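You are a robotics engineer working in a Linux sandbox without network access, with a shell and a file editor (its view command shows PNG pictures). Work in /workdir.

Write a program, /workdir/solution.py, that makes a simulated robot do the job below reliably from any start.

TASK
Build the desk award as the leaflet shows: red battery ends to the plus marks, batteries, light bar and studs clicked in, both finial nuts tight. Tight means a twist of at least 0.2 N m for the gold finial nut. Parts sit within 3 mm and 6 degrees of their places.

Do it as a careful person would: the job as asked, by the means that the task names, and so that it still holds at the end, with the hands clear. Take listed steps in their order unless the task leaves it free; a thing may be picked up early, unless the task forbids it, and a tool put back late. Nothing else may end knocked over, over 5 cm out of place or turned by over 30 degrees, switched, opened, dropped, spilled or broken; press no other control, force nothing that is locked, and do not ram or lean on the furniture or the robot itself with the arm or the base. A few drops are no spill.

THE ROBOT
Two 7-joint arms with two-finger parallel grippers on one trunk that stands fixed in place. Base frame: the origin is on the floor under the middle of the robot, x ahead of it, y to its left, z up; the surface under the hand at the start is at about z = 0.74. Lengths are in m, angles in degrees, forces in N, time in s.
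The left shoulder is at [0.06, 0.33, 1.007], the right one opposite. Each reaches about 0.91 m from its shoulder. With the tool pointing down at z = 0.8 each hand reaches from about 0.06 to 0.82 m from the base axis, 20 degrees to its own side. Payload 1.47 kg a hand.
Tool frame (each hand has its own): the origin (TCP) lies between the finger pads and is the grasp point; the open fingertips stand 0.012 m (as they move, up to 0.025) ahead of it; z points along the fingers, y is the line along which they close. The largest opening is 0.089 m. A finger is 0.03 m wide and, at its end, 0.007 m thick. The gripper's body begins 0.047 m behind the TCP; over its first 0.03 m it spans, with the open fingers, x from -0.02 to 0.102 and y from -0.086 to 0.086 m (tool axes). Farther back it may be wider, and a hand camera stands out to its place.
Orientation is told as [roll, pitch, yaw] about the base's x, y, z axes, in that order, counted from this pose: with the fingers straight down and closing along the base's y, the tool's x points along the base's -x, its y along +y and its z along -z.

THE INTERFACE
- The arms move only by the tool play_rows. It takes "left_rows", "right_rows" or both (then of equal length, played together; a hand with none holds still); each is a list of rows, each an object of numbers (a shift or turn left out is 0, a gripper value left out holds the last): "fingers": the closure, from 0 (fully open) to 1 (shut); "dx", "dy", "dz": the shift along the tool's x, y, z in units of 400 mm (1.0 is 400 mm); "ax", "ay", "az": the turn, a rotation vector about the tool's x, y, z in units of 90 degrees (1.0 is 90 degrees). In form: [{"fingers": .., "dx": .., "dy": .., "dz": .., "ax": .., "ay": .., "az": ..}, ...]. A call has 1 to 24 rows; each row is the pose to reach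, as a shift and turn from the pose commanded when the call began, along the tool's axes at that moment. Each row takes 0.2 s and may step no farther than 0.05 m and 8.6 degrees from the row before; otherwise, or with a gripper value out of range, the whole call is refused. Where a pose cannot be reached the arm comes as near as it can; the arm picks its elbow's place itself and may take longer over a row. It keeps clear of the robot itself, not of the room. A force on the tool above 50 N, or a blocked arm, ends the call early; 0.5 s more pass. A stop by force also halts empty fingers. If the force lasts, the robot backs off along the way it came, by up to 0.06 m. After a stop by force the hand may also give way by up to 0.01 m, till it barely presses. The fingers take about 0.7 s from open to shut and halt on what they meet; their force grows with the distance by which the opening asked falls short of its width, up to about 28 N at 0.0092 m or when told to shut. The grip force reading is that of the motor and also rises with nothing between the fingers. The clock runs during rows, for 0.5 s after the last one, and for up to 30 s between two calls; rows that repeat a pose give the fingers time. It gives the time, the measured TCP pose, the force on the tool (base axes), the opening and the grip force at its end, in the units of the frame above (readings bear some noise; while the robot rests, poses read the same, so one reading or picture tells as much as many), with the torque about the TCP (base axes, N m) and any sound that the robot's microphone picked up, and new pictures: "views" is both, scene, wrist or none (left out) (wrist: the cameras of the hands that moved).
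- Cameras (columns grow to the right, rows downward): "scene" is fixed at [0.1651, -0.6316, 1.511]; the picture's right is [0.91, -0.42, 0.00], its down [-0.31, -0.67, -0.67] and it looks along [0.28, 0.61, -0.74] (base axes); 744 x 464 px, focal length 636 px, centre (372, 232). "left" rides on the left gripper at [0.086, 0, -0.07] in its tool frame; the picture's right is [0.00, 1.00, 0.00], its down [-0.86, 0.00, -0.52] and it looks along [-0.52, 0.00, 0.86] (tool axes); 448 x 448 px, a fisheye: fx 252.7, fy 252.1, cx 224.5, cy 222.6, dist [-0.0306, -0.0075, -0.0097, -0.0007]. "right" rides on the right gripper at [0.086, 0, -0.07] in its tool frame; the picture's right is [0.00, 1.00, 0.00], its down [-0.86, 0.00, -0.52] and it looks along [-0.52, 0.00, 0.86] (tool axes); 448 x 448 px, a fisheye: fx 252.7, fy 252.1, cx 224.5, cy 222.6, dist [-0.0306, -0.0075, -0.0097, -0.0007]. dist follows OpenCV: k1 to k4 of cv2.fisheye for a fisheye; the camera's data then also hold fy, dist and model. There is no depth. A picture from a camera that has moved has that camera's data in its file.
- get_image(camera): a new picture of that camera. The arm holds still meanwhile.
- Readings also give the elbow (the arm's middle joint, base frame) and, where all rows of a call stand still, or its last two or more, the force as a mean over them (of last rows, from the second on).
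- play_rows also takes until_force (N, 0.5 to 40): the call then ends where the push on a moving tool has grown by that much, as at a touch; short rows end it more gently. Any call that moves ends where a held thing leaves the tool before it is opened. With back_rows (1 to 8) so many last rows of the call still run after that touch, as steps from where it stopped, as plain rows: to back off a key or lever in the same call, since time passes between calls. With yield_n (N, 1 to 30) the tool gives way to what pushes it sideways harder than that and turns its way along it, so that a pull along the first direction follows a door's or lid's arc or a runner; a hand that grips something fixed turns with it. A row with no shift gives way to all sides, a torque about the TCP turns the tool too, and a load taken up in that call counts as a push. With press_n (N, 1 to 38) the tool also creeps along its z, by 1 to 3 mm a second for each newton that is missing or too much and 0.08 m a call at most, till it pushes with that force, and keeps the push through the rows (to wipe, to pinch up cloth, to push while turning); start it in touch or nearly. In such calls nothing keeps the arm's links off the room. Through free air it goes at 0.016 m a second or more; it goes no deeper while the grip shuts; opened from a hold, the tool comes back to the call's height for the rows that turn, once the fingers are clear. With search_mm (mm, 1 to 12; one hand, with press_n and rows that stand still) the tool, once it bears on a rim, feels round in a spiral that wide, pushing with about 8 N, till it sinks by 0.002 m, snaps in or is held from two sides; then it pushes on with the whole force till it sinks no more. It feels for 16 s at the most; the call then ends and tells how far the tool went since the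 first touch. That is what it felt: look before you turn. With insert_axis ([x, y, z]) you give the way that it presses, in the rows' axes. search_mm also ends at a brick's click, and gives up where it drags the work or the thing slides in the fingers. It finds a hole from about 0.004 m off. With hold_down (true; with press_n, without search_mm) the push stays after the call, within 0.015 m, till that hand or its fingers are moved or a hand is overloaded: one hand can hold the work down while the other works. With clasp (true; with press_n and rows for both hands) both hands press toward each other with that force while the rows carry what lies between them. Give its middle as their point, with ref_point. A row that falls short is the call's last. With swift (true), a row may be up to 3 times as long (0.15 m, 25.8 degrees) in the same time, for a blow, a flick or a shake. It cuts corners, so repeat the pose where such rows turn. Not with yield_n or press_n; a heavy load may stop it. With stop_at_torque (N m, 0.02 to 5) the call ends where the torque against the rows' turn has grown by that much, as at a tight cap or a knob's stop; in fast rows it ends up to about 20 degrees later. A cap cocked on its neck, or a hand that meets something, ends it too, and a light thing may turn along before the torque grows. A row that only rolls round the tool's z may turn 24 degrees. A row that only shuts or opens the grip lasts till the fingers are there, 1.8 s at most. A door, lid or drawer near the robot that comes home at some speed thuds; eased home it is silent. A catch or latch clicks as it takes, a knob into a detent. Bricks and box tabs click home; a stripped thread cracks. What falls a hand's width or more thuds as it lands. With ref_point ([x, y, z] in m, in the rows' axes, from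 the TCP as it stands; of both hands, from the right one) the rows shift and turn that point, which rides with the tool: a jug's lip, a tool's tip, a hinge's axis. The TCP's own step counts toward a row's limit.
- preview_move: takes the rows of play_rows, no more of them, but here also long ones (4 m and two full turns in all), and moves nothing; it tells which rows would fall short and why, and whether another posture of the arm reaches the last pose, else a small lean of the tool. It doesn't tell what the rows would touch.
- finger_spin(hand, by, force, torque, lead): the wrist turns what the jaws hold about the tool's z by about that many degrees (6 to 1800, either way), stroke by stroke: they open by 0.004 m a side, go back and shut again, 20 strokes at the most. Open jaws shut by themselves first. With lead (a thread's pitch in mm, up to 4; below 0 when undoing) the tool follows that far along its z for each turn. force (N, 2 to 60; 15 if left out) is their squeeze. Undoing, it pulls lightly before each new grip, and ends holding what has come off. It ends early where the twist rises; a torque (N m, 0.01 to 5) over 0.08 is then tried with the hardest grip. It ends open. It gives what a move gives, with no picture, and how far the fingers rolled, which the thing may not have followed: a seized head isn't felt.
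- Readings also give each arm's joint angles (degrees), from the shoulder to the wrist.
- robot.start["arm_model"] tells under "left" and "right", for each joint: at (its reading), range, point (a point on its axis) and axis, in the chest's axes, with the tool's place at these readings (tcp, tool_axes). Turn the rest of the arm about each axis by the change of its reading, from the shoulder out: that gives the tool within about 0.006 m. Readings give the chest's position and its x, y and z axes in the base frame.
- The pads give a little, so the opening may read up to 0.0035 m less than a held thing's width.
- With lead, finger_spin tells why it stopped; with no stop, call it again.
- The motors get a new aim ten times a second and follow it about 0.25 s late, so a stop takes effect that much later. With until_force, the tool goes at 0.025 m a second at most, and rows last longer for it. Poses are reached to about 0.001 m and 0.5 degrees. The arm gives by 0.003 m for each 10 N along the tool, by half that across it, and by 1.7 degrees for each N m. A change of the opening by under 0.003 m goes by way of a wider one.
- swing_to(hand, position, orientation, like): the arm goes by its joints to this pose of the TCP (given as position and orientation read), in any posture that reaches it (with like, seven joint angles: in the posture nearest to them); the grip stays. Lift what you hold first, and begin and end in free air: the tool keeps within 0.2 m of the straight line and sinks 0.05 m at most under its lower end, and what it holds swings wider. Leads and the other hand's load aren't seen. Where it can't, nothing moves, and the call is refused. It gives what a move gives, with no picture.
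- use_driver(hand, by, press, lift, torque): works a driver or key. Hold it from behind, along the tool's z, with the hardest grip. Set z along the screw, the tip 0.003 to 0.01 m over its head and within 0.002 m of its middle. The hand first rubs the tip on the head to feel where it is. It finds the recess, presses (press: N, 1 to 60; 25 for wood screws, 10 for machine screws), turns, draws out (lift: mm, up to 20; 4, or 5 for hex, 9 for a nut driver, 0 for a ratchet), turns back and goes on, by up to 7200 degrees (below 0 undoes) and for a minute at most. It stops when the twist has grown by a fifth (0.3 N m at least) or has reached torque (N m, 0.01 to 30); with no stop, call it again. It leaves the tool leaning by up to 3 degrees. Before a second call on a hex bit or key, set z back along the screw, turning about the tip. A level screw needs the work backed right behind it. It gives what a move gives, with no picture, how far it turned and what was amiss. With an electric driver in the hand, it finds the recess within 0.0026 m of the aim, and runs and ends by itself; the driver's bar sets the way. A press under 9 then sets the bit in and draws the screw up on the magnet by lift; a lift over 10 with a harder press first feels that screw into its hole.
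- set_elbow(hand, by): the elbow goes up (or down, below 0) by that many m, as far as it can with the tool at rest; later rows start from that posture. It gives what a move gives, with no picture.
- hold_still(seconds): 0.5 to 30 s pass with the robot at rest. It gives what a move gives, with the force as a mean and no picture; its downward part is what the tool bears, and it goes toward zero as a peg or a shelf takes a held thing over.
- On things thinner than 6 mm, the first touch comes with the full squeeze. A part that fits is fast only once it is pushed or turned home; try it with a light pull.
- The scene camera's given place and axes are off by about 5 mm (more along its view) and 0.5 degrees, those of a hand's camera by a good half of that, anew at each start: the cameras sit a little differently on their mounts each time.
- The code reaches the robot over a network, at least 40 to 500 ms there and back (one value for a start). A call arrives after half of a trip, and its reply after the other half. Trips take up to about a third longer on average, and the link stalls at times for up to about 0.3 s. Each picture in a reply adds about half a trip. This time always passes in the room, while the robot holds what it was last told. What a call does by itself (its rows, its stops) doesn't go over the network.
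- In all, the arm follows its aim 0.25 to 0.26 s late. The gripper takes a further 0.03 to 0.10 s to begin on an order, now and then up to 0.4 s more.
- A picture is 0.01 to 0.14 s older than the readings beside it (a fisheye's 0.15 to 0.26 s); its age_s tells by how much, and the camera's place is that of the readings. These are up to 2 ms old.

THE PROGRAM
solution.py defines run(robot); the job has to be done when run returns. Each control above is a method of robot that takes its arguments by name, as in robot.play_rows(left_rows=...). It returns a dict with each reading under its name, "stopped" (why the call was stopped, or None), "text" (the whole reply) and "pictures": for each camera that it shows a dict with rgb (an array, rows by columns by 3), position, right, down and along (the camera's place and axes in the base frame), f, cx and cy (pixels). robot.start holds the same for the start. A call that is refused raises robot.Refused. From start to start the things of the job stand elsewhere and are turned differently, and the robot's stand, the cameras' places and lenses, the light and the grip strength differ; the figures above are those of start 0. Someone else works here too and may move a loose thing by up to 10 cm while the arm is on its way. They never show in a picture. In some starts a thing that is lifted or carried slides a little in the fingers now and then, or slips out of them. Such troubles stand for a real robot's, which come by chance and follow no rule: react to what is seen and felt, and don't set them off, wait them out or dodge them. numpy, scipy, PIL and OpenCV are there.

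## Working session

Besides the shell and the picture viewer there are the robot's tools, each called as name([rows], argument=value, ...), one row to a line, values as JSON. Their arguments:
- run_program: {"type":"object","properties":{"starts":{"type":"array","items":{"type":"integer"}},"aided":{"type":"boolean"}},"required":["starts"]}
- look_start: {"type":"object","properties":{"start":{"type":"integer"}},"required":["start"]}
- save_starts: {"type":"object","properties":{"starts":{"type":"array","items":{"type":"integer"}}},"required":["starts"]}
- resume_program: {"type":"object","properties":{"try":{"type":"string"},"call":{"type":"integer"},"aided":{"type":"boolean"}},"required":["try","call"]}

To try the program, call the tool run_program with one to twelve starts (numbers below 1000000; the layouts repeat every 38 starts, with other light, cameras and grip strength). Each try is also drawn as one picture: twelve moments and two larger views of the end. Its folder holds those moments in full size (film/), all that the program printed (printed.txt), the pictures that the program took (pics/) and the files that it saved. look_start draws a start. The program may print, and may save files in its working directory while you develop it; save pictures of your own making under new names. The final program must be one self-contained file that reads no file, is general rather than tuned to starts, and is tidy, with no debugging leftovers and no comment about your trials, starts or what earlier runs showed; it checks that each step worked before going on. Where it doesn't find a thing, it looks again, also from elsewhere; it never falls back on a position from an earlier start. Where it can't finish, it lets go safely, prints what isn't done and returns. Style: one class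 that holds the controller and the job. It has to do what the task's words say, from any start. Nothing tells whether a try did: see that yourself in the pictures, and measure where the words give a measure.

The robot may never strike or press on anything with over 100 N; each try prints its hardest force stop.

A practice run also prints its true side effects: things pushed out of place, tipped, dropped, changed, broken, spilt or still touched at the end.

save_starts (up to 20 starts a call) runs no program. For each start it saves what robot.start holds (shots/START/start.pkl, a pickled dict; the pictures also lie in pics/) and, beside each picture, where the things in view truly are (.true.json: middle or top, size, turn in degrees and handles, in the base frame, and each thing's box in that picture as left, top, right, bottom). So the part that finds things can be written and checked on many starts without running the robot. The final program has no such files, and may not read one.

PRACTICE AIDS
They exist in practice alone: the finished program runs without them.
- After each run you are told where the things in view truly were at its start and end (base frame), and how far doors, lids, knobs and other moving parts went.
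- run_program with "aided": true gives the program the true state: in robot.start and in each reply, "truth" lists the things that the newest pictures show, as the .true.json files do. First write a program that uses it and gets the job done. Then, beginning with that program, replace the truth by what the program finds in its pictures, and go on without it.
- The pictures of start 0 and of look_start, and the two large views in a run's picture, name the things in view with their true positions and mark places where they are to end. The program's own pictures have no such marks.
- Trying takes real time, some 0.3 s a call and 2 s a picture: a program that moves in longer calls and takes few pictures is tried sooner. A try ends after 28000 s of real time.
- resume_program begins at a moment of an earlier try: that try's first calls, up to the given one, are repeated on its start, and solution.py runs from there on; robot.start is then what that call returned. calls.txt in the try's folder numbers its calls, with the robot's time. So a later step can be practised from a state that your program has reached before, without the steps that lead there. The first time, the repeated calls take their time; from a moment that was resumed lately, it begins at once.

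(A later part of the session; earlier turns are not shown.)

```bash
cd /workdir; cat src/c_plan.py src/d_look.py
```

```text
    # ------------------------------------------------------------ planning

    def ground(self, points):
        """The height of the table, the mat or the base under the points."""
        x, y = (points[..., k] - self.base.pose[k, 3] for k in (0, 1))
        on_mat = (x > MAT[0][0]) & (x < MAT[0][1]) & (y > MAT[1][0]) & (y < MAT[1][1])
        return np.where((np.abs(x) < 56) & (np.abs(y) < 111), BASE_TOP, np.where(on_mat, MAT_TOP, TABLE_TOP))

    def relief(self, *left_out):
        """Height maps of the bench (1 mm cells, in tenths of a mm), with all things grown by each of the margins."""
        layers = np.empty((len(MARGINS), *MAP_SIZE), np.uint16)
        if self.base.pose is None:
            layers[:, :560], layers[:, 560:] = 9400, 10200
            return layers

        def paint(heights, corners, height):
            cells = (corners[:, :2] - MAP_CORNER)[:, ::-1]
            cv2.fillConvexPoly(heights, cv2.convexHull(np.round(8 * cells).astype(np.int32)), int(10 * height), shift=3)

        def patch(xs, ys):
            return carry(self.base.pose, [(x, y, 0) for x in xs for y in ys])

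        floor, heights = np.full(MAP_SIZE, 10 * TABLE_TOP, np.uint16), np.zeros(MAP_SIZE, np.uint16)
        paint(floor, patch(*MAT), MAT_TOP)
        for x in range(0, LEAFLET.run, 3):
            paint(heights, patch((LEAFLET.foot + x, LEAFLET.foot + LEAFLET.run + 30), LEAFLET.ys),
                  MAT_TOP + (x + 3) * LEAFLET.rise / LEAFLET.run)
        paint(heights, carry(self.base.pose, self.base.solid.blocks[0].corners), BASE_TOP)
        paint(heights, patch(around(-26, 54), (-100, 100)), BASE_TOP - 21)
        blocks = [carry(self.base.pose, block.corners) for block in self.tray.blocks + self.base.solid.blocks[2:]]
        blocks += [carry(thing.pose, block.corners) for thing in self.loose + self.placed if not self.is_among(thing, left_out)
                   for block in thing.solid.blocks]
        for corners in sorted(blocks, key=lambda corners: corners[:, 2].max()):
            paint(heights, corners, corners[:, 2].max())
        for layer, margin in zip(layers, MARGINS):
            things, level = (cv2.dilate(each, np.ones((2 * margin - 1,) * 2, np.uint8)) for each in (heights, floor))
            layer[:] = cv2.max(cv2.add(things, 10 * int(margin) - 5), cv2.add(level, 8 if margin < 10 else 140))
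        return layers

    @staticmethod
    def list_grips(kind):
        """Every tool pose, in the part's frame, with which the part can be held."""
        grips = []
        for way in kind.pinches:
            down = np.cross(way.axis, X) if way.axis[2] else -Z
            for angle in list(range(-180, 180, 15)) + [-8, 8]:
                approach = carry(frame(turn=angle * way.axis), down)
                askew = abs((angle + 45) % 90 - 45)
                for closing in (way.axis, -way.axis):
                    turned = np.eye(4)
                    turned[:3, :3] = np.stack([np.cross(closing, approach), closing, approach], 1)
                    grips += [
                        (moved(turned, spot + turned[:3, :3] @ (aside, 0, bite - tip_reach(way.width))), way.width,
                         way.fitting and abs(angle) <= kind.tilts and not (aside and kind.centred),
                         0.3 * i + 0.9 * k + abs(aside) / (10 if askew > 10 else 5) + askew / 45 + 3 * (askew > 10 and bite < 1.2))
                        for i, spot in enumerate(way.spots) for k, bite in enumerate(way.bites)
                        for aside in (0, -7, 7, -11, 11)]
        poses, widths, fitting, costs = map(np.array, zip(*grips))
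        return SimpleNamespace(poses=poses, widths=widths, fitting=fitting, costs=costs)

    def strain(self, hand, tools):
        """How awkward these tool poses are for an arm; infinite where it cannot take them."""
        along = tools[..., :3, 2]
        flange = tools[..., :3, 3] - 247 * along - SHOULDER[hand]
        forearm = flange - 200 * Z
        ahead = unit(forearm - np.sum(forearm * along, -1, keepdims=True) * along)
        reach = length(flange - 76 * ahead)
        twist = np.degrees(np.arccos(np.clip(np.sum(ahead * tools[..., :3, 0], -1), -1, 1)))
        bend = np.sum(unit(forearm) * along, -1)
        across = length(flange[..., :2] + (0, 2 * SHOULDER[hand][1]))
        column = length((carry(tools, [(0, -60, -50), (0, 60, -50), (0, 0, -227)]) - SHOULDER[hand])[..., :2]).min(-1)
        cost = ((np.maximum(twist - 90, 0) / 30) ** 2 + twist / 400 + np.maximum(reach - 610, 0) / 15
                + np.maximum(165 - reach, 0) / 12 + np.maximum(bend - 0.85, 0) * 30 + np.maximum(290 - across, 0) / 20
                + np.maximum(-SIDE[hand] * tools[..., 1, 3] - 50, 0) / 100 + np.maximum(135 - column, 0) / 10)
        impossible = (reach > 641) | (reach < 125) | (twist > 138) | (flange[..., 0] < 40) | (across < 220) | (column < 100)
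        return np.where(impossible, np.inf, cost + self.misgivings(hand, tools))

    def misgivings(self, hand, tools):
        """The cost of tool poses like those with which the present step has already gone wrong."""
        count = 0
        for failed in self.failed[hand]:
            near = length(tools[..., :3, 3] - failed[:3, 3]) < 60
            count += near * (0.5 + (np.sum(tools[..., :3, :3] * failed[:3, :3], (-1, -2)) > 2.8))
        return np.minimum(count ** 2 / 3, 8)

    def crowding(self, stop, tool, width):
        """The cost of the nearest obstacle as the hand comes and goes at a stop, and the opening to use there."""
        rods, best = carry(self.base.pose, RODS), (np.inf, None)
        backs = (0, 20, 45) if stop.kind != 'fit' and slant(-tool[:3, 2]) > 5 else (0,)
        for penalty, spare in ((0, 18), (0.7, 12), (2, 7)) if stop.kind == 'take' else ((0, 9), (0.7, 5)):
            opening, clear = min(round(width + spare), round(WIDEST)), np.ones(3, bool)
            for pose in (tool @ frame(-back * Z) for back in backs if clear[0]):
                clear &= leeway(stop.relief[:3], carry(pose, hand_points(opening, round(width)))) > 0
                clear &= gap(hand_boxes(opening, width), pose, rods) > ROD_RADIUS + 1 + MARGINS[:3]
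            best = min(best, (penalty + (np.inf, 3, 0.8, 0)[clear.sum()], opening), key=lambda option: option[0])
            if best[0] <= penalty + 0.7:
                break
        return best

    @staticmethod
    def stop(poses, relief, kind, costs=0, allowed=True, above=45):
        """A place to 'take' a part, 'rest' it, 'offer' it to the other hand or 'fit' it: its poses there and what stands near."""
        return SimpleNamespace(poses=np.array(poses), relief=relief, kind=kind, costs=costs, allowed=allowed, above=above)

    def rough_costs(self, hand, stop, grips, widths):
        """The least that each grip can cost with each pose of a stop."""
        tilt = slant(-np.einsum('sij,gj->gsi', stop.poses[:, :3, :3], grips[:, :3, 2]))
        cost = np.full(tilt.shape, np.inf)
        for width in np.unique(widths):
            pairs = np.argwhere((tilt < 66) & (widths == width)[:, None])
            for first in range(0, len(pairs), 2000):
                g, s = pairs[first:first + 2000].T
                tools = stop.poses[s] @ grips[g]
                strain = np.maximum(self.strain(hand, tools), self.strain(hand, moved(tools, stop.above * Z)))
                near = np.flatnonzero(np.isfinite(strain))
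                points = carry(tools[near], hand_points(round(width + 5), round(width), True))
                near = near[leeway(stop.relief[:1], points)[0] > 0]
                cost[g[near], s[near]] = strain[near] + (tilt[g[near], s[near]] / (18 if stop.kind == 'fit' else 28)) ** 2
        return cost + stop.costs

    def choose(self, hand, part, stops, limit=30):
        """The cheapest grip that works at all the stops, with the part's pose and the opening at each, or None."""
        grips = self.grips[part.name]
        usable, costs = np.flatnonzero((grips.fitting | (stops[-1].kind != 'fit')) * math.prod(stop.allowed for stop in stops)), []
        for stop in stops:
            cost = self.rough_costs(hand, stop, grips.poses[usable], grips.widths[usable])
            kept = np.isfinite(cost).any(1)
            usable, costs = usable[kept], [each[kept] for each in costs + [cost]]
        own = grips.costs[usable]
        hopes, best, patience = own + sum(cost.min(1) for cost in costs), None, 300
        for g in np.argsort(hopes):
            if hopes[g] > limit or patience <= 0:
                break
            patience -= 12 if best else 1
            plan = SimpleNamespace(hand=hand, part=part, stops=stops, grip=grips.poses[usable[g]], cost=own[g],
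                                   width=grips.widths[usable[g]], poses=[], openings=[], which=[])
            if gap(hand_boxes(plan.width + 2), plan.grip, part.solid.cloud) < 0.3:
                continue
            for stop, cost in zip(stops, costs):
                least, opening, which = np.inf, None, 0
                for s in np.argsort(cost[g])[:12]:
                    if cost[g, s] < least - 0.3 and plan.cost < limit:
                        extra, width = self.crowding(stop, stop.poses[s] @ plan.grip, plan.width)
                        if cost[g, s] + extra < least:
                            least, opening, which = cost[g, s] + extra, width, s
                plan.cost += least
                plan.poses.append(stop.poses[which])
                plan.openings.append(opening)
                plan.which.append(which)
            if plan.cost < limit:
                best, limit = plan, plan.cost - 0.2
        return best

    def source(self, part, relief, pose=None):
        """The stop where a part lies; where room is short, a long part may be gripped a little askew."""
        pose, alike = part.pose if pose is None else pose, self.kit[part.name].alike
        rolls = (0, -8, 8, -16, 16) if len(alike) < 3 else (0,)
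        poses = [pose @ twin @ frame(turn=roll * X) for twin in alike for roll in rolls]
        return self.stop(poses, relief, 'take', np.tile(np.abs(rolls) / 2, len(alike)))

    def twin_nearest(self, part, pose, target):
        """Of the poses in which a part looks as it does in this one, the nearest to the target."""
        return min((pose @ twin for twin in self.kit[part.name].alike), key=lambda twin: length(turn_of(inverse(twin) @ target)))

    def seat(self, step, relief):
        """The stop at a part's place in the award."""
        kind = self.kit[step[0]]
        poses = [self.goal(step) @ twin @ frame(turn=roll * X) for twin in kind.alike for roll in kind.rolls]
        return self.stop(poses, relief, 'fit', above=self.entry(step) + 14)

    def goal(self, step):
        return self.base.pose @ frame(step[1], step[2] * Z)

    def entry(self, step):
        """How far above its place a part first meets what guides it there."""
        bottom = step[1][2] + self.kit[step[0]].solid.bounds[0, 2]
        mouth = {'battery': -3, 'cover': 0, 'stud': 18, 'light bar': 0, 'pillar': 137, 'beam': 137, 'crest': 129, 'nut': 137}
        return mouth.get(step[0], 115) - bottom

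    def resting_poses(self, part, turned, relief):
        """Poses in which the part, turned so, can be set down on free and level spots between the arms."""
        room = 2 * cv2.distanceTransform((relief[0, ::2, ::2] < 10 * MAT_TOP + 15).astype(np.uint8), cv2.DIST_L2, 5)
        spots = np.array([(x, y, 0.0) for x in range(250, 600, 14) for y in range(-420, 421, 14)])
        poses = []
        for yaw in range(0, 360, 30):
            turn = frame(turn=yaw * Z) @ turned
            corners = carry(turn, part.solid.corners)
            places = spots[:, None] + carry(turn, part.solid.skin[::len(part.solid.skin) // 40])
            cells = ((places[..., :2] - MAP_CORNER) / 2).astype(int)
            space = room[cells[..., 0], cells[..., 1]].min(1)
            rim = spots[:, None] + [corners.min(0) - 10, corners.max(0) + 10]
            heights = self.ground(rim)
            inward = rim[:, 0, 0] - self.base.pose[0, 3] - MAT[0][0]
            good = (heights[:, 0] == heights[:, 1]) & (space > 14) & (inward > 0)
            merit = np.minimum(space, 50) + np.minimum(inward, 60) / 4 - np.abs(spots[:, 1]) / 12 - np.abs(spots[:, 0] - 350) / 15
            for _ in range(4):
                if good.any():
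                    best = np.flatnonzero(good)[merit[good].argmax()]
                    poses.append(moved(turn, spots[best] + (heights[best, 0] - corners[:, 2].min()) * Z))
                    good &= length(spots - spots[best]) > 90
        return np.array(poses).reshape(-1, 4, 4)

    def rest(self, part, relief, turns, costs):
        """The stop for setting a part down turned in one of these ways, each at its cost."""
        poses = [self.resting_poses(part, turn, relief) for turn in turns]
        return self.stop(np.vstack(poses), relief, 'rest', np.repeat(costs, list(map(len, poses))).astype(float))

    def plan_relay(self, step, part):
        """Plans that set the part down, to stand upright where one of the arms can then take it to its place."""
        relief, kind = self.relief(part), self.kit[part.name]
        source, seat, plans = self.source(part, relief), self.seat(step, relief), []
        tilts = np.unique(np.array([0, 0.5, 1]) * kind.rights_itself * (slant(part.pose[:3, 2]) > 45))
        across = unit(sum(way.axis for way in kind.pinches))
        rest = self.rest(part, relief, [frame(turn=tilt * across) for tilt in tilts], tilts / 10)
        for second in HANDS:
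            if not self.choose(second, part, [seat]):
                continue
            handy = [tool_pose(spot + 80 * Z, bearing(spot - SHOULDER[second])) for spot in rest.poses[:, :3, 3]]
            for first in HANDS:
                stop = self.stop(rest.poses, relief, 'rest', rest.costs + self.strain(second, np.array(handy).reshape(-1, 4, 4)))
                for _ in range(4):
                    plan = self.choose(first, part, [source, stop])
                    onward = plan and self.choose(second, part, [self.source(part, relief, self.settled(part, plan.poses[1])), seat])
                    if onward:
                        plan.cost += onward.cost + 3
                        plans.append(plan)
                    if not plan or onward and onward.cost < 6:
                        break
                    stop = self.stop(stop.poses, relief, 'rest', np.where(np.arange(len(handy)) == plan.which[1], np.inf, stop.costs))
        return plans

    def settled(self, part, pose):
        """The pose after the part has dropped level on to the side that is nearly down."""
        axis = np.abs(pose[2, :3]).argmax()
        level = pose @ frame(turn=turn_between(np.eye(3)[axis] * np.sign(pose[2, axis]), pose[2, :3]))
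        level[2, 3] = self.resting_height(part.solid, level)
        return level

    def plan_shift(self, part):
        """Plans that put a part down in the open, facing another way and as near to upright as it can be turned and will then stay."""
        relief, turns, costs = self.relief(part), [frame(), moved(part.pose, -part.pose[:3, 3])], [0, 24]
        sides = [90 * axis for axis in (X, -X, Y, -Y, 2 * X)]
        if self.kit[part.name].rights_itself and part.pose[2, 2] < -0.7:
            sides += [105 * X, 112 * X]
        for turn in [frame(turn=side) for side in sides]:
            size = np.ptp(carry(turn, part.solid.corners), axis=0)
            if size[2] < 3.6 * size[:2].min():
                turns.append(turn)
                costs.append(6 - 18 * turn[2, 2] ** 3)
        rest = self.rest(part, relief, turns, costs)
        rest.costs += self.random.uniform(0, 2, len(rest.costs)) + 3 * (np.sum(rest.poses[:, :3, :3] * part.pose[:3, :3], (1, 2)) > 1.5)
        rest.poses, rest.costs = np.vstack([rest.poses, moved(rest.poses, 3 * Z)]), np.append(rest.costs, rest.costs + 4)
        return list(filter(None, [self.choose(hand, part, [self.source(part, relief), rest], 50) for hand in HANDS]))

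    def plan_clearing(self, part):
        """Plans that move away a loose part which keeps the fingers from this one."""
        for other in sorted(self.loose, key=lambda other: length((other.pose - part.pose)[:3, 3]))[1:4]:
            source = self.source(part, self.relief(part, other))
            near = length(carry(part.pose, part.solid.edge)[:, None] - carry(other.pose, other.solid.edge[::4])).min() < 100
            plans = near and any(self.choose(hand, part, [source]) for hand in HANDS) and self.plan_shift(other)
            if plans:
                return plans
        return []

    def plan_offer(self, step, part):
        """Plans that hold a part out by one end, so that the other hand can take it a quarter turn further round."""
        grips, relief, plans = self.grips[part.name].poses, self.relief(part), []
        source, outward = self.source(part, relief), length(np.cross(grips[:, :3, 3], grips[:, :3, 2]))
        for hand, roll, twin in itertools.product(HANDS, (45, 135), half_turns(Z)):
            pose = frame(MEETING, SIDE[hand] * roll * X) @ twin
            from_its_side = grips[:, :3, 2] @ (unit(-SIDE[hand] * Y - Z) @ pose[:3, :3]) > 0.97
            for least in (40, 30):
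                plan = self.choose(hand, part, [source, self.stop([pose], relief, 'offer', roll / 15, from_its_side & (outward > least), 0)])
                taking = plan and self.plan_taking(step, plan)
                if taking:
                    plan.cost += taking.cost + 10 * (taking.stops[-1].kind != 'fit')
                    plans.append(plan)
                    break
        return plans

    def plan_taking(self, step, offer):
        """A plan for the other hand to take an offered part and set it down, if possible with a grip that can also fit it."""
        part, pose, taker = offer.part, offer.poses[1], OTHER[offer.hand]
        grips, relief = self.grips[part.name], self.relief(part)
        giver = carry(offer.grip, hand_points(round(offer.width), round(offer.width)))
        turned = frame(turn=-45 * SIDE[offer.hand] * X) @ moved(pose, -pose[:3, 3])
        free = grips.poses[:, :3, 2] @ turned[2, :3] < -0.995
        free[free] = [gap(hand_boxes(min(width + 18, WIDEST), width), grip, giver) > 19
                      for grip, width in zip(grips.poses[free], grips.widths[free])]
        stops = [self.stop([pose], relief, 'take', allowed=free, above=0), self.stop(self.resting_poses(part, turned, relief), relief, 'rest')]
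        return self.choose(taker, part, stops + [self.seat(step, relief)], 20) or self.choose(taker, part, stops)

    def plan(self, step, parts):
        """How to go on with a step: fit one of the parts at once, or first set it down where that can be done."""
        plans = []
        for part in parts:
            relief = self.relief(part)
            stops = [self.source(part, relief), self.seat(step, relief)]
            plans += filter(None, [self.choose(hand, part, stops) for hand in HANDS])
        for part in parts:
            if min((plan.cost for plan in plans), default=np.inf) > 11:
                plans += self.plan_relay(step, part)
        for part in parts:
            if min((plan.cost for plan in plans), default=np.inf) > 20 and part.pose[2, 2] < 0.7:
                plans += self.plan_offer(step, part)
            plans = plans or self.plan_shift(part) or self.plan_clearing(part)
        return min(plans, key=lambda plan: plan.cost, default=None)

    # ------------------------------------------------------------ taking pictures

    def view_of(self, hand, reply):
        picture = reply['pictures'][hand]
        u, _, vt = np.linalg.svd(np.array([picture['right'], picture['down'], picture['along']], float).T)
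        pose = frame(1000 * np.array(picture['position']))
        pose[:3, :3] = u @ vt
        rgb = np.array(picture['rgb'], np.uint8)
        view = SimpleNamespace(
            hand=hand, rgb=rgb, smooth=cv2.GaussianBlur(rgb.astype(np.float32), (0, 0), 0.6), odds=None, masks={},
            nominal=pose, tool=self.tool(hand), opening=self.opening(hand), focal=np.array([picture['f'], picture['fy']]),
            centre=np.array([picture['cx'], picture['cy']]) - 0.5, bend=np.array(picture['dist']))
        self.aim([view])
        return view

    def look(self, hand, pose=None, opening=None):
        """A picture of the hand's camera, from this tool pose or from where the hand stands."""
        if pose is None:
            return self.view_of(hand, self.go(hand, [self.tool(hand)] * 2, views='wrist'))
        return self.view_of(hand, self.travel(hand, pose, opening, views='wrist'))

    @staticmethod
    def camera_at(position, heading, pitch=0):
        """The tool pose that has its camera at this place; at a pitch of 31 the camera looks straight down."""
        tool = tool_pose((0, 0, 0), heading) @ frame(turn=pitch * Y)
        return moved(tool, position - carry(tool, CAMERA))

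    def raised(self, hand, tool, relief, opening=None):
        """The pose, lifted as far as it takes to keep hand and load well clear of everything."""
        return moved(tool, -min(0, leeway(relief[-1:], carry(tool, self.outline(hand, opening)))[0]) * Z)

    def survey_views(self, hand):
        self.use(hand)
        side = SIDE[hand]
        return [self.look(hand, self.camera_at(np.array([x, y * side, 1090]), heading * side, pitch), WIDEST)
                for x, y, heading, pitch in ((300, 470, 90, 5), (390, 400, 0, 10), (520, 380, 0, 22), (510, 130, 0, 22), (370, 130, 0, 15))]

    def base_views(self, hand):
        """Pictures of the base from three sides and two heights, which show how the camera sits on the hand."""
        self.use(hand)
        middle, relief, views = self.base.pose[:3, 3], self.relief(), []
        outward = bearing(middle - SHOULDER[hand])
        for heading, height, back in ((outward - 105, 1030, 50), (0, 915, 20), (outward + 105, 1030, 50)):
            for nearer in range(0, 200, 20):
                place = middle + carry(frame(turn=heading * Z), back * X) - carry(frame(turn=outward * Z), nearer * X)
                tool = self.raised(hand, self.camera_at(np.array([*place[:2], height]), heading), relief)
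                if self.strain(hand, tool) < 3:
                    views.append(self.look(hand, tool))
                    break
        return views

    def side_view(self, hand, tool, opening):
        """A picture of what lies at a tool pose, from the side of the way in."""
        relief = self.relief()
        hover = self.raised(hand, tool @ frame(-45 * Z), relief, opening)
        level = frame(turn=heading_and_lean(tool)[0] * Z)
        asides = [self.raised(hand, moved(hover, carry(level, shift)), relief, opening)
                  for shift in ((-50, 75, 15), (-50, -75, 15), (0, 85, 15), (0, -85, 15), (-70, 0, 10), (40, 50, 25), (40, -50, 25))]
        aside = min(enumerate(asides), key=lambda pair: pair[0] / 4 + pair[1][2, 3] / 30 + self.strain(hand, pair[1]))[1]
        return self.look(hand, aside, opening)

    def close_views(self, hand, tool, opening):
        """Two pictures of what lies at a tool pose: one from the side, one from just short of it."""
        hover = self.raised(hand, tool @ frame(-45 * Z), self.relief(), opening)
        return [self.side_view(hand, tool, opening), self.look(hand, hover, opening)]

    def views_over(self, spot):
        """Pictures of a spot and its surroundings from three sides."""
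        hand = HANDS[int(spot[1] < 0)]
        self.use(hand)
        relief, views = self.relief(), []
        for around_z in (0, 120, 240):
            place = np.clip(spot + carry(frame(turn=around_z * Z), 75 * X), (300, -560, 1010), (700, 560, 1010))
            outward = bearing(place - SHOULDER[hand])
            tools = [self.raised(hand, self.camera_at(place, outward + twist, 15), relief, WIDEST) for twist in (0, -50, 50)]
            tool = min(tools, key=lambda tool: self.strain(hand, tool) + carry(inverse(tool), spot)[0] / -100)
            if np.isfinite(self.strain(hand, tool)):
                views.append(self.look(hand, tool, WIDEST))
        return views
```

```bash
cd /workdir; cat src/e_see.py src/f_find.py
```

```text
    # ------------------------------------------------------------ measuring

    def aim(self, views):
        for view in views:
            view.pose = view.nominal @ frame(*self.mount[view.hand].reshape(2, 3))

    def scenery(self, left_out=None):
        if self.base.pose is None:
            return []
        fixed = [SimpleNamespace(name='fixture', solid=solid, pose=self.base.pose) for solid in (self.tray, self.leaflet)]
        return [thing for thing in [self.base] + fixed + self.placed + self.loose if thing is not left_out]

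    @staticmethod
    def is_among(part, parts):
        return any(part is other for other in parts)

    def clues(self, views, solid, itself=None):
        """For each picture: its colour odds for a solid, less what other things account for, and how far off those are."""
        clues, own = [], list(set(solid.colours) - {STEEL})
        for view in views:
            if view.odds is None:
                view.odds = colour_odds(view, self.cast[view.hand])
            odds, depth = view.odds.copy(), np.full(view.odds.shape[1], FAR, np.uint16)
            odds[own] = np.maximum(odds[own], odds[own + [WHITE] * (GOLD in own)].max(0).clip(None, 0))
            kept = covered(view, itself)[0] if itself else []
            unclaimed = odds[:, kept]
            for thing in self.scenery(itself):
                key = id(thing.solid), thing.pose.tobytes()
                if key not in view.masks:
                    view.masks[key] = covered(view, thing)
                pixels, distances = view.masks[key]
                depth[pixels] = np.minimum(depth[pixels], distances)
                passes_for_gold = thing.name == 'pillar' or thing.name == 'cover' and not self.is_among(thing, self.placed)
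                for colour in set(own) & {*thing.solid.colours, *[GOLD] * passes_for_gold}:
                    odds[colour, pixels] = odds[colour, pixels].clip(None, 0)
            odds[:, kept] = unclaimed
            clues.append((view, odds, depth))
        return clues

    def fit_edges(self, thing, views, spread, reaches=(4, 3, 2, 1.5, 1.5), axes=np.eye(3), prior=None,
                  instead_of=None, mounts=False):
        """Moves a thing till its edges lie on those in the pictures, and returns the share of them that do.

        The spread tells how far it is likely to be off along and about the axes; with mounts, the cameras' seats are fitted too.
        """
        prior, others = thing.pose if prior is None else prior, self.scenery(instead_of or thing)
        thing.fit = thing.support = 0
        stiffness = np.diag(np.array([*spread, *[2, 2, 4, 0.2, 0.2, 0.2] * 2] if mounts else spread, float) ** -2)
        for number, reach in enumerate(reaches):
            if number % 2 == 0:
                shown = [visible_edges(view, thing, others) for view in views]
            rows, misses, weights = [], [], []
            for view, edges in zip(views, shown):
                if len(edges) > 4:
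                    points, slope, miss, weight = edge_matches(view, thing, edges, reach)
                    levers = [np.hstack([slope @ turn, np.radians(np.cross(points - pivot, slope)) @ turn])
                              for turn, pivot in ((axes, thing.pose[:3, 3]), (view.pose[:3, :3], view.pose[:3, 3]))]
                    rows.append(np.hstack([levers[0]] + [-levers[1] * (hand == view.hand) for hand in HANDS if mounts]))
                    misses.append(miss)
                    weights.append(weight)
            if not rows:
                return 0.0
            rows, misses, weights = np.vstack(rows), np.hstack(misses), np.hstack(weights)
            pull = [(prior - thing.pose)[:3, 3] @ axes, turn_of(prior @ inverse(thing.pose)) @ axes]
            pull += [-self.mount[hand] for hand in HANDS if mounts]
            step = robust_step(rows, misses, weights / 8, 0.2 + reach / 4, stiffness, np.hstack(pull))
            thing.pose = moved(frame(thing.pose[:3, 3], axes @ step[3:6]) @ moved(thing.pose, -thing.pose[:3, 3]), axes @ step[:3])
            if mounts:
                self.mount = {hand: self.mount[hand] + change for hand, change in zip(HANDS, step[6:].reshape(2, 6))}
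                self.aim(views)
        found = weights * (np.abs(misses - rows @ step) < 0.9)
        thing.fit, thing.support = found.mean(), np.sum(found - 0.45)
        return thing.fit

    # ------------------------------------------------------------ finding things

    def climb(self, poses, merit, jolt, spreads):
        """Betters the best of the poses by ever smaller random jolts and returns the winner with its merit."""
        merits = merit(poses, 50)
        order = np.argsort(-merits)[:300]
        cells = np.column_stack([poses[order, :2, 3] / 30, np.abs(poses[order, 2, :3]) * 0.8, poses[order, :2, 0] * 1.4]).round()
        poses = poses[order[np.sort(np.unique(cells, axis=0, return_index=True)[1])]]
        for number, spread in enumerate(spreads):
            lines = poses[:max(1, round(14 * 0.68 ** number))]
            brood = np.repeat(lines[:, None], 40 if number < 3 else 60, 1)
            brood[:, 1:] = jolt(brood[:, 1:].reshape(-1, 4, 4), spread).reshape(len(lines), -1, 4, 4)
            merits = merit(brood.reshape(-1, 4, 4), 60 + 25 * number).reshape(len(lines), -1)
            poses = brood[range(len(lines)), merits.argmax(1)][np.argsort(-merits.max(1))]
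        return poses[0], merits.max()

    def jolted(self, poses, solid, spread, freedom):
        """The poses, shifted and turned at random along some of the free axes, their points moving by about the spread."""
        noise = self.random.normal(0, spread, (len(poses), 6)) * (self.random.random((len(poses), 6)) < freedom)
        axes = poses[:, :3, :3]
        levers = np.sqrt(np.sum(np.diff(solid.bounds, axis=0) ** 2 * (1 - axes ** 2), -1) / 8)
        jolted = moved(poses, noise[:, :3])
        jolted[:, :3, :3] = Rotation.from_rotvec(noise[:, 3:] / levers).as_matrix() @ axes
        return jolted

    def resting_height(self, solid, poses):
        """The height of the middle at which the solid, posed so, touches mat, table or base."""
        points = carry(poses, np.vstack([solid.corners, solid.edge[::len(solid.edge) // 50]]))
        return poses[..., 2, 3] + (self.ground(points) - points[..., 2]).max(-1)

    def guesses(self, solid, clues, count, near):
        """Random resting poses of a solid that put it on pixels of its main colour."""
        colour = np.bincount(solid.colours).argmax()
        eyes, lines = [], []
        for view, odds, _ in clues:
            patches = np.uint8(odds[colour] > 50).reshape(len(view.rgb), -1)
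            pixels = np.argwhere(cv2.erode(patches, np.ones((3, 3), np.uint8)))[:, ::-1]
            lines.append(sight_lines(view, pixels[::1 + len(pixels) // 2000]))
            eyes.append(np.tile(view.pose[:3, 3], (len(lines[-1]), 1)))
        eyes, lines = np.vstack(eyes), np.vstack(lines)
        hits = eyes + lines * (MAT_TOP + 15 - eyes[:, 2:]) / lines[:, 2:].clip(None, -0.3)
        useful = np.flatnonzero((lines[:, 2] < -0.3) & near(hits, 60))
        if len(useful) < 20:
            return np.zeros((0, 4, 4))
        _, cells, crowds = np.unique((hits[useful, :2] // 25) @ (1000, 1), return_inverse=True, return_counts=True)
        chances = np.minimum(1, 40 / crowds[cells])
        drawn = self.random.choice(useful, count, p=chances / chances.sum())
        sides = Rotation.from_rotvec(np.outer([0] * 5 + [90, -90, 180], X).tolist() + [90 * Y, -90 * Y], degrees=True)
        turns = Rotation.from_rotvec(np.outer(self.random.uniform(0, 2 * np.pi, count), Z)) * sides[self.random.integers(0, 10, count)]
        poses = np.tile(np.eye(4), (count, 1, 1))
        poses[:, :3, :3] = turns.as_matrix()
        spots = turns.apply(solid.skin[self.random.choice(np.flatnonzero(solid.colours == colour), count)])
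        heights = MAT_TOP - 2 - carry(poses, solid.corners)[..., 2].min(1) + spots[:, 2]
        poses[:, :3, 3] = eyes[drawn] + lines[drawn] * ((heights - eyes[drawn, 2]) / lines[drawn, 2])[:, None] - spots
        poses[:, 2, 3] = self.resting_height(solid, poses)
        return poses

    def search(self, name, views, old=None, decoy=None):
        """The likeliest place of a part in the pictures, anywhere or close to where it was known to be, or None."""
        solid = self.kit[name].solid
        clues = self.clues(views, solid, old)

        def near(points, slack=0):
            x, y = (points[..., k] - self.base.pose[k, 3] for k in (0, 1))
            on_bench = (x > -265) & (x < 300) & (y > -580) & (y < 460)
            if decoy:
                return on_bench & (length(points - decoy.pose[:3, 3]) > 50)
            if old:
                return on_bench & (length((points - old.pose[:3, 3])[..., :2]) < 12 + solid.bounds[1, 0] + slack)
            return on_bench

        def merit(poses, points):
            lying = np.abs(poses[:, 2, :3]).argmax(1)
            lift = poses[:, 2, 3] - self.ground(poses[:, :3, 3]) - np.diff(solid.bounds, axis=0)[0, lying] / 2
            likely = np.exp(-0.015 * lift.clip(0)) * np.interp(poses[:, 2, 2], (-1, 0, 0.7), (0.8, 0.95, 1))
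            backed, _, filled = np.sum(backing(solid, poses, clues, points), 1)
            return backed / np.sqrt(filled + 50) * np.where(backed > 0, likely, 1) - 1e3 * ~near(poses[:, :3, 3])

        def jolt(poses, spread):
            lift = (poses[:, 2, 3] - self.resting_height(solid, poses)) * self.random.integers(0, 2, len(poses))
            poses = self.jolted(poses, solid, spread, (0.7, 0.7, 0, 0.3, 0.3, 0.6))
            lift += self.random.normal(0, spread, len(poses)) * (self.random.random(len(poses)) < 0.15)
            poses[:, 2, 3] = self.resting_height(solid, poses) + lift.clip(0)
            return poses

        starts, poses = [old.pose] if old else [], self.guesses(solid, clues, 1500 if old else 4000, near)
        if len(poses):
            starts.append(self.climb(poses, merit, jolt, (7, 5, 4, 3, 2.5, 2, 1.5, 1.2, 1, 0.7))[0])
            starts += self.tumbled(name, starts[-1], merit)
        trials = [trial for start in starts for trial in self.variants(name, start, views, old)]
        if not trials:
            return None
        poses = np.array([trial.pose for trial in trials])
        backed, _, filled = backing(solid, poses, clues, 600)
        scores = 200 * backed.sum(0) / np.sqrt((filled.sum(0) + 10) * (filled.sum(0).max() + 10)) + 10 * poses[:, 2, 2]
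        scores[0] += 22 * bool(old)
        best = np.argmax(scores + [trial.support for trial in trials])
        find = self.right_way_up(trials[best], views, old)
        find.merit, find.share = merit(poses[best, None], 400)[0], np.sort(backed[:, best] / (filled[:, best] + 10))[-2:].mean()
        return find

    def tumbled(self, name, pose, merit):
        """The likeliest poses near this one for each tilt at which a part that looks much the same from all sides may lie."""
        kind, poses = self.kit[name], []
        middle = kind.solid.skin.mean(0)
        for tilt, sector in itertools.product(kind.tumbles, (0, 120, 240)):
            trials = np.array([frame(turn=(sector + yaw) * Z) @ frame(turn=tilt * X) for yaw in range(120)])
            trials = moved(trials, carry(pose, middle) - carry(trials, middle) + self.random.normal(0, 2, (120, 3)))
            trials[:, 2, 3] = self.resting_height(kind.solid, trials)
            poses.append(trials[merit(trials, 200).argmax()])
        return poses

    def right_way_up(self, find, views, old):
        """Tells by its marks which way up a part lies; failing those it stands upright or has tipped off the mat's front edge."""
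        kind, start = self.kit[find.name], find.pose
        if kind.flips:
            find.pose = max((start @ flip for flip in kind.flips),
                            key=lambda pose: self.marking(kind, pose, views) + 0.4 * pose[2, 2] ** 3 - 0.2 * pose[0, 2])
            if find.pose[:3, 2] @ start[:3, 2] < 0.9:
                self.fit_edges(find, views, find.spread, (2, 1.5), instead_of=old)
        return find

    def marking(self, kind, pose, views):
        """Positive where a picture shows a part's marks as this pose has them, negative where all that face them don't."""
        verdicts = []
        for view, face in itertools.product(views, kind.marks):
            eye, points = view.pose[:3, 3], carry(pose, face.points.reshape(-1, 3)).reshape(face.points.shape)
            pixels = project(view, points)
            seen = in_picture(view, pixels).all(0) & ~hidden([own_hand(view)], points[0], eye)
            if unit(eye - pose[:3, 3]) @ pose[:3, :3] @ face.normal > 0.3 and seen.mean() > 0.5:
                blue = np.log(sample(view.smooth, pixels[:, seen])[..., 2] + 12)
                verdicts.append(face.weight * np.clip(np.median(blue[1:].min(0) - blue[0]) / face.contrast - 1, -1, 1))
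        return max(verdicts, default=0)

    def variants(self, name, pose, views, old):
        """Fits of a part's edges from near a pose, set level if that fits as well, in each way that fills the same room."""
        def fitted(start, spread, reaches):
            trial = SimpleNamespace(name=name, solid=solid, pose=start, spread=spread)
            self.fit_edges(trial, views, spread, reaches, instead_of=old)
            return trial

        solid = self.kit[name].solid
        views = [view for view in views if length(project(view, pose[:3, 3]) - view.centre) < 280]
        best = fitted(pose, (3, 3, 2, 6, 6, 6), (3, 2.5, 2, 1.5))
        level = self.settled(best, best.pose)
        corners = carry(level, solid.corners)
        apart = np.abs(corners - carry(best.pose, solid.corners))[:, 2].max()
        if apart < 10:
            flat = fitted(level, (3, 3, 0.15, 0.1, 0.1, 5), (4, 3, 2, 1.5))
            steady = corners[:, 2].min() < self.ground(level[:3, 3]) + 1
            if flat.fit > best.fit - steady * (0.3 if apart < 4 else 0.1):
                best = flat
        return [fitted(best.pose @ guise, best.spread, (2, 1.5)) for guise in self.kit[name].guises]

    def missing(self):
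        """The kinds of part of which fewer are known than the award needs."""
        known = [part.name for part in self.loose + self.placed + [load for load in self.held.values() if load]]
        return [name for name in self.kit if known.count(name) < sum(step[0] == name for step in STEPS)]

    def gather(self, views):
        """Searches the pictures for the missing parts; where two claim the same spot, the better backed one gets it."""
        finds, second_looks = {}, [False, True]
        while True:
            finds.update({name: self.search(name, views) for name in self.missing() if name not in finds})
            coloured = [find for find in finds.values() if find and find.share > 0.4]
            sound = [find for find in coloured if find.fit > 0.45]
            if sound:
                best = finds.pop(max(sound, key=lambda find: find.merit * find.fit).name)
                self.loose.append(best)
                room = carry(best.pose, best.solid.edge[::3])
                finds = {name: find for name, find in finds.items()
                         if not find or length(room[:, None] - carry(find.pose, find.solid.edge[::9])).min() > 12}
            elif coloured and second_looks:
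                elsewhere = second_looks.pop(0)
                finds.update({find.name: self.search(find.name, views, decoy=find if elsewhere else None) for find in coloured})
            else:
                return

    def forget(self, part, spot=None):
        """Takes a part off the map; a spot tells where to look for it again."""
        self.loose = [other for other in self.loose if other is not part]
        self.spots += [] if spot is None else [spot.copy()]

    def review(self, views, wanted=None):
        """Measures the wanted part, and any that the pictures contradict, anew, and looks for missing ones."""
        for part in sorted(self.loose, key=lambda part: part is not wanted):
            if part is not wanted:
                offsets = [length(project(view, part.pose[:3, 3]) - view.centre) for view in views]
                backed, told = self.colours_for(part, views[np.argmin(offsets)]) if min(offsets) < 200 else (0, 0)
                if told < 150 or backed > 0:
                    continue
            find = self.search(part.name, views, part)
            if find and find.share > -0.1 and find.fit > 0.3 and find.share + find.fit > 0.65:
                part.pose = find.pose
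            else:
                self.forget(part, part.pose[:3, 3])
        self.gather(views)

    def colours_for(self, part, view):
        """The pixels of a picture that speak for a part less those against it, and all that tell anything."""
        return backing(part.solid, part.pose[None], self.clues([view], part.solid, part), 400)[:2, 0, 0]

    def shows(self, view, part):
        """Whether a picture's edges and colours bear out that a part is where it is thought to be."""
        backed, told = self.colours_for(part, view)
        trial = SimpleNamespace(solid=part.solid, pose=part.pose)
        return self.fit_edges(trial, [view], FIRM, (3, 2, 1.5), instead_of=part) + 0.25 * backed / (told + 30) > 0.5

    def find_base(self, views):
        solid = self.base.solid
        clues = self.clues(views, solid)
        poses = np.array([frame((x, y, BASE_TOP)) for x in range(330, 700, 12) for y in range(-220, 260, 12)])
        self.base.pose = self.climb(
            poses, lambda poses, points: backing(solid, poses, clues, 2 * points)[0].sum(0),
            lambda poses, spread: self.jolted(poses, solid, spread, (1, 1, 0, 0, 0, 0.3)), (6, 4, 3, 2, 1.5, 1))[0]
        return self.fit_edges(self.base, views, (10, 10, 0.1, 0.01, 0.01, 2), (6, 5, 4, 3, 2, 1.5), mounts=True)
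```

```bash
cd /workdir; sed -n 305,393p src/a_geom.py; sed -n 1,62p src/a_pict.py
```

```text
def leaflet():
    """The leaflet on its stand, behind the base."""
    return shape([prism([(124, -30), (276, 232), (322, -30)], (-345, 79), WHITE, 1)], step=60)


# The leaflet's steps: the part, its place from the middle of the base's top face, its turn about the upright.
STEPS = (
    [('battery', (-26, y, -9.5), -90) for y in (0, 57, -57)]
    + [('cover', (-26, 0, 6.5), -90)]
    + [('stud', (-26, y, 17.5), -90) for y in (0, 50, -50)]
    + [('light bar', (31, 0, 2), -90), ('pillar', (31, 75, 55), -90), ('pillar', (31, -75, 55), 90),
       ('blue panel', (31, 0, 44.5), -90), ('rail', (31, 0, 86.5), -90), ('name panel', (31, 0, 103.5), -90),
       ('beam', (31, 0, 122), -90), ('crest', (31, 0, 150.5), -90)]
    + [('nut', (31, y, 143), -90) for y in (75, -75)])

TIGHT, THREAD_PITCH = 0.3, 1.0
RODS, ROD_RADIUS = np.array([(31, y, z) for y in (-75, 75) for z in range(137, -30, -3)]), 2.75
BASE_TOP, MAT_TOP, TABLE_TOP = 779.0, 749.0, 740.0
MAT = ((-210, 320), (-368, 368))
LEAFLET = SimpleNamespace(foot=127, ys=(-343, 77), run=149, rise=257)
MAP_CORNER, MAP_SIZE = np.array([100, -680]), (800, 1340)
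MARGINS = np.array([1, 3, 6, 14])

# ---------------------------------------------------------------- the robot

HANDS = ('left', 'right')
SIDE = {'left': 1, 'right': -1}
SHOULDER = {hand: np.array([60.0, 330 * SIDE[hand], 1007]) for hand in HANDS}
REST = {hand: np.array([310.0, 500 * SIDE[hand], 1030]) for hand in HANDS}
OTHER = {'left': 'right', 'right': 'left'}
MEETING = (420, 0, 1000)
WIDEST = 88.8
CAMERA = np.array([86.0, 0, -70])


def tip_reach(opening):
    """How far the fingertips stand ahead of the TCP."""
    return math.sqrt(55 ** 2 - (opening / 2 - 9.0) ** 2) - 30.0


def hand_boxes(opening, shut=None):
    """Boxes (low and high corner, for y >= 0) round a hand whose fingers may close from opening to shut."""
    shut = opening if shut is None else shut
    inner, outer, tip, back = shut / 2, opening / 2, tip_reach(shut), tip_reach(opening)
    swing = math.asin((outer - 9.0) / 55) + math.radians(25)
    return np.array([
        [(-15, inner, back - 9), (15, outer + 7, tip)],
        [(-15, inner, back - 36), (15, outer + 14, tip - 9)],
        [(-18, inner, back - 52), (18, outer + 24, tip - 32)],
        [(-18, inner, back - 70), (18, outer + 34, tip - 50)],
        [(-20, 20, -100), (20, 44 + 48 * math.sin(swing), -82 + 48 * math.cos(swing))],
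        [(-24, -1, -80), (24, 42, -47)],
        [(-37, -1, -150), (37, 54, -70)],
        [(-56, -1, -123), (-30, 30, -82)],
        [(72, -1, -102), (112, 13, -64)],
        [(36, -1, -130), (80, 4, -85)],
        [(-55, -1, -330), (55, 55, -150)]], float)


@functools.lru_cache(64)
def hand_points(opening, shut, coarse=False):
    """Points on the faces of the hand's boxes; coarse: only on the fingertips and the outer corners."""
    points = []
    steps = (5, 99, 99, 99, 99, 99, 99, 99, 99, 99, 999) if coarse else (3, 5, 6, 6, 6, 6, 7, 6, 5, 4, 14)
    for (low, high), step in zip(hand_boxes(opening, shut), steps):
        axes = [np.linspace(a, b, math.ceil((b - a) / step) + 1) for a, b in zip(low, high)]
        grid = np.stack(np.meshgrid(*axes), -1).reshape(-1, 3)
        outer = (grid[:, 2] == high[2]) if coarse else (grid == high).any(1) | (grid == low)[:, :2].any(1)
        points.append(grid[outer & (grid[:, 1] >= -1)])
    points = np.vstack(points)
    return np.vstack([points, points * (1, -1, 1)])


def gap(boxes, pose, points):
    """How near the points come to the boxes of a hand at this pose."""
    x, y, z = carry(inverse(pose), points).T
    apart = [np.maximum(boxes[:, 0, k, None] - values, values - boxes[:, 1, k, None])
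             for k, values in enumerate((x, np.abs(y), z))]
    return float(np.maximum(np.maximum(apart[0], apart[1]), apart[2]).min())


def leeway(relief, points):
    """The least height of the points over each layer of a height map."""
    x = np.clip((points[..., 0] - MAP_CORNER[0] + 0.5).astype(int), 0, MAP_SIZE[0] - 1)
    y = np.clip((points[..., 1] - MAP_CORNER[1] + 0.5).astype(int), 0, MAP_SIZE[1] - 1)
    return (points[..., 2] - 0.1 * relief.reshape(len(relief), -1)[:, x * MAP_SIZE[1] + y]).min(-1)



# ---------------------------------------------------------------- pictures

def project(view, points):
    """The pixels at which a fisheye picture shows the points."""
    pose = view.pose.astype(points.dtype)
    x, y, z = pose[:3, :3].T @ (points.reshape(-1, 3) - pose[:3, 3]).T
    off_axis = np.sqrt(x * x + y * y) + 1e-9
    angle = np.minimum(np.arctan2(off_axis, z), 1.3)
    scale = angle * np.polyval(np.array([*view.bend[::-1], 1], points.dtype), angle * angle) / off_axis
    pixels = [float(view.centre[k]) + float(view.focal[k]) * scale * across for k, across in enumerate((x, y))]
    return np.stack(pixels, -1).reshape(*points.shape[:-1], 2)


def sight_lines(view, pixels):
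    flat = (pixels - view.centre) / view.focal
    angle = bent = length(flat)
    for _ in range(5):
        angle = bent / np.polyval([*view.bend[::-1], 1], angle * angle)
    return np.column_stack([unit(flat) * np.sin(angle)[:, None], np.cos(angle)]) @ view.pose[:3, :3].T


def in_picture(view, pixels):
    return (length(pixels - view.centre) < 240) & (pixels.min(-1) > 3) & (pixels.max(-1) < len(view.rgb) - 4)


def sample(picture, pixels):
    flat = np.clip(pixels.reshape(-1, 2), 0, len(picture) - 1.001)
    (x, y), (u, v) = flat.astype(int).T, (flat % 1).T[..., None]
    values = (picture[y, x] * (1 - u) + picture[y, x + 1] * u) * (1 - v) + (picture[y + 1, x] * (1 - u) + picture[y + 1, x + 1] * u) * v
    return values.reshape(*pixels.shape[:-1], -1)


def hidden(things, points, eye):
    """Which of the points lie behind one of the things, seen from the eye."""
    def passage(block):
        near, far = (ends @ block.planes[:, :3].T + block.planes[:, 3] for ends in (starts, end))
        cut = near / (near - far + 1e-9)
        return np.where(near > far, cut, 0).max(1).clip(0), np.where(near < far, cut, 1).min(1).clip(None, 1)

    behind, lines = np.zeros(len(points), bool), unit(points - eye)
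    for thing in things:
        middle = carry(thing.pose, thing.solid.bounds.mean(0)) - eye
        close = middle @ middle - np.maximum(lines @ middle, 0) ** 2 < np.sum(np.diff(thing.solid.bounds, axis=0) ** 2) / 4
        close = np.flatnonzero(close & ~behind)
        if len(close):
            starts, end = carry(inverse(thing.pose), points[close]), carry(inverse(thing.pose), eye)
            hollows = [passage(hollow) for hollow in thing.solid.hollows]
            for enter, leave in map(passage, thing.solid.blocks):
                air = sum((np.minimum(leave, until) - np.maximum(enter, since)).clip(0) for since, until in hollows)
                behind[close] |= leave - enter - air > 0.002
    return behind


@functools.lru_cache(128)
def hand_solid(opening):
    """The parts of a hand that its own camera can see."""
    blocks = [box(*(corners * (1, side, 1)).T, DARK) for corners in hand_boxes(opening)[:7] for side in (1, -1)]
    return SimpleNamespace(blocks=blocks, hollows=[], bounds=np.array([(-40, -95, -150), (40, 95, 25)]))
```

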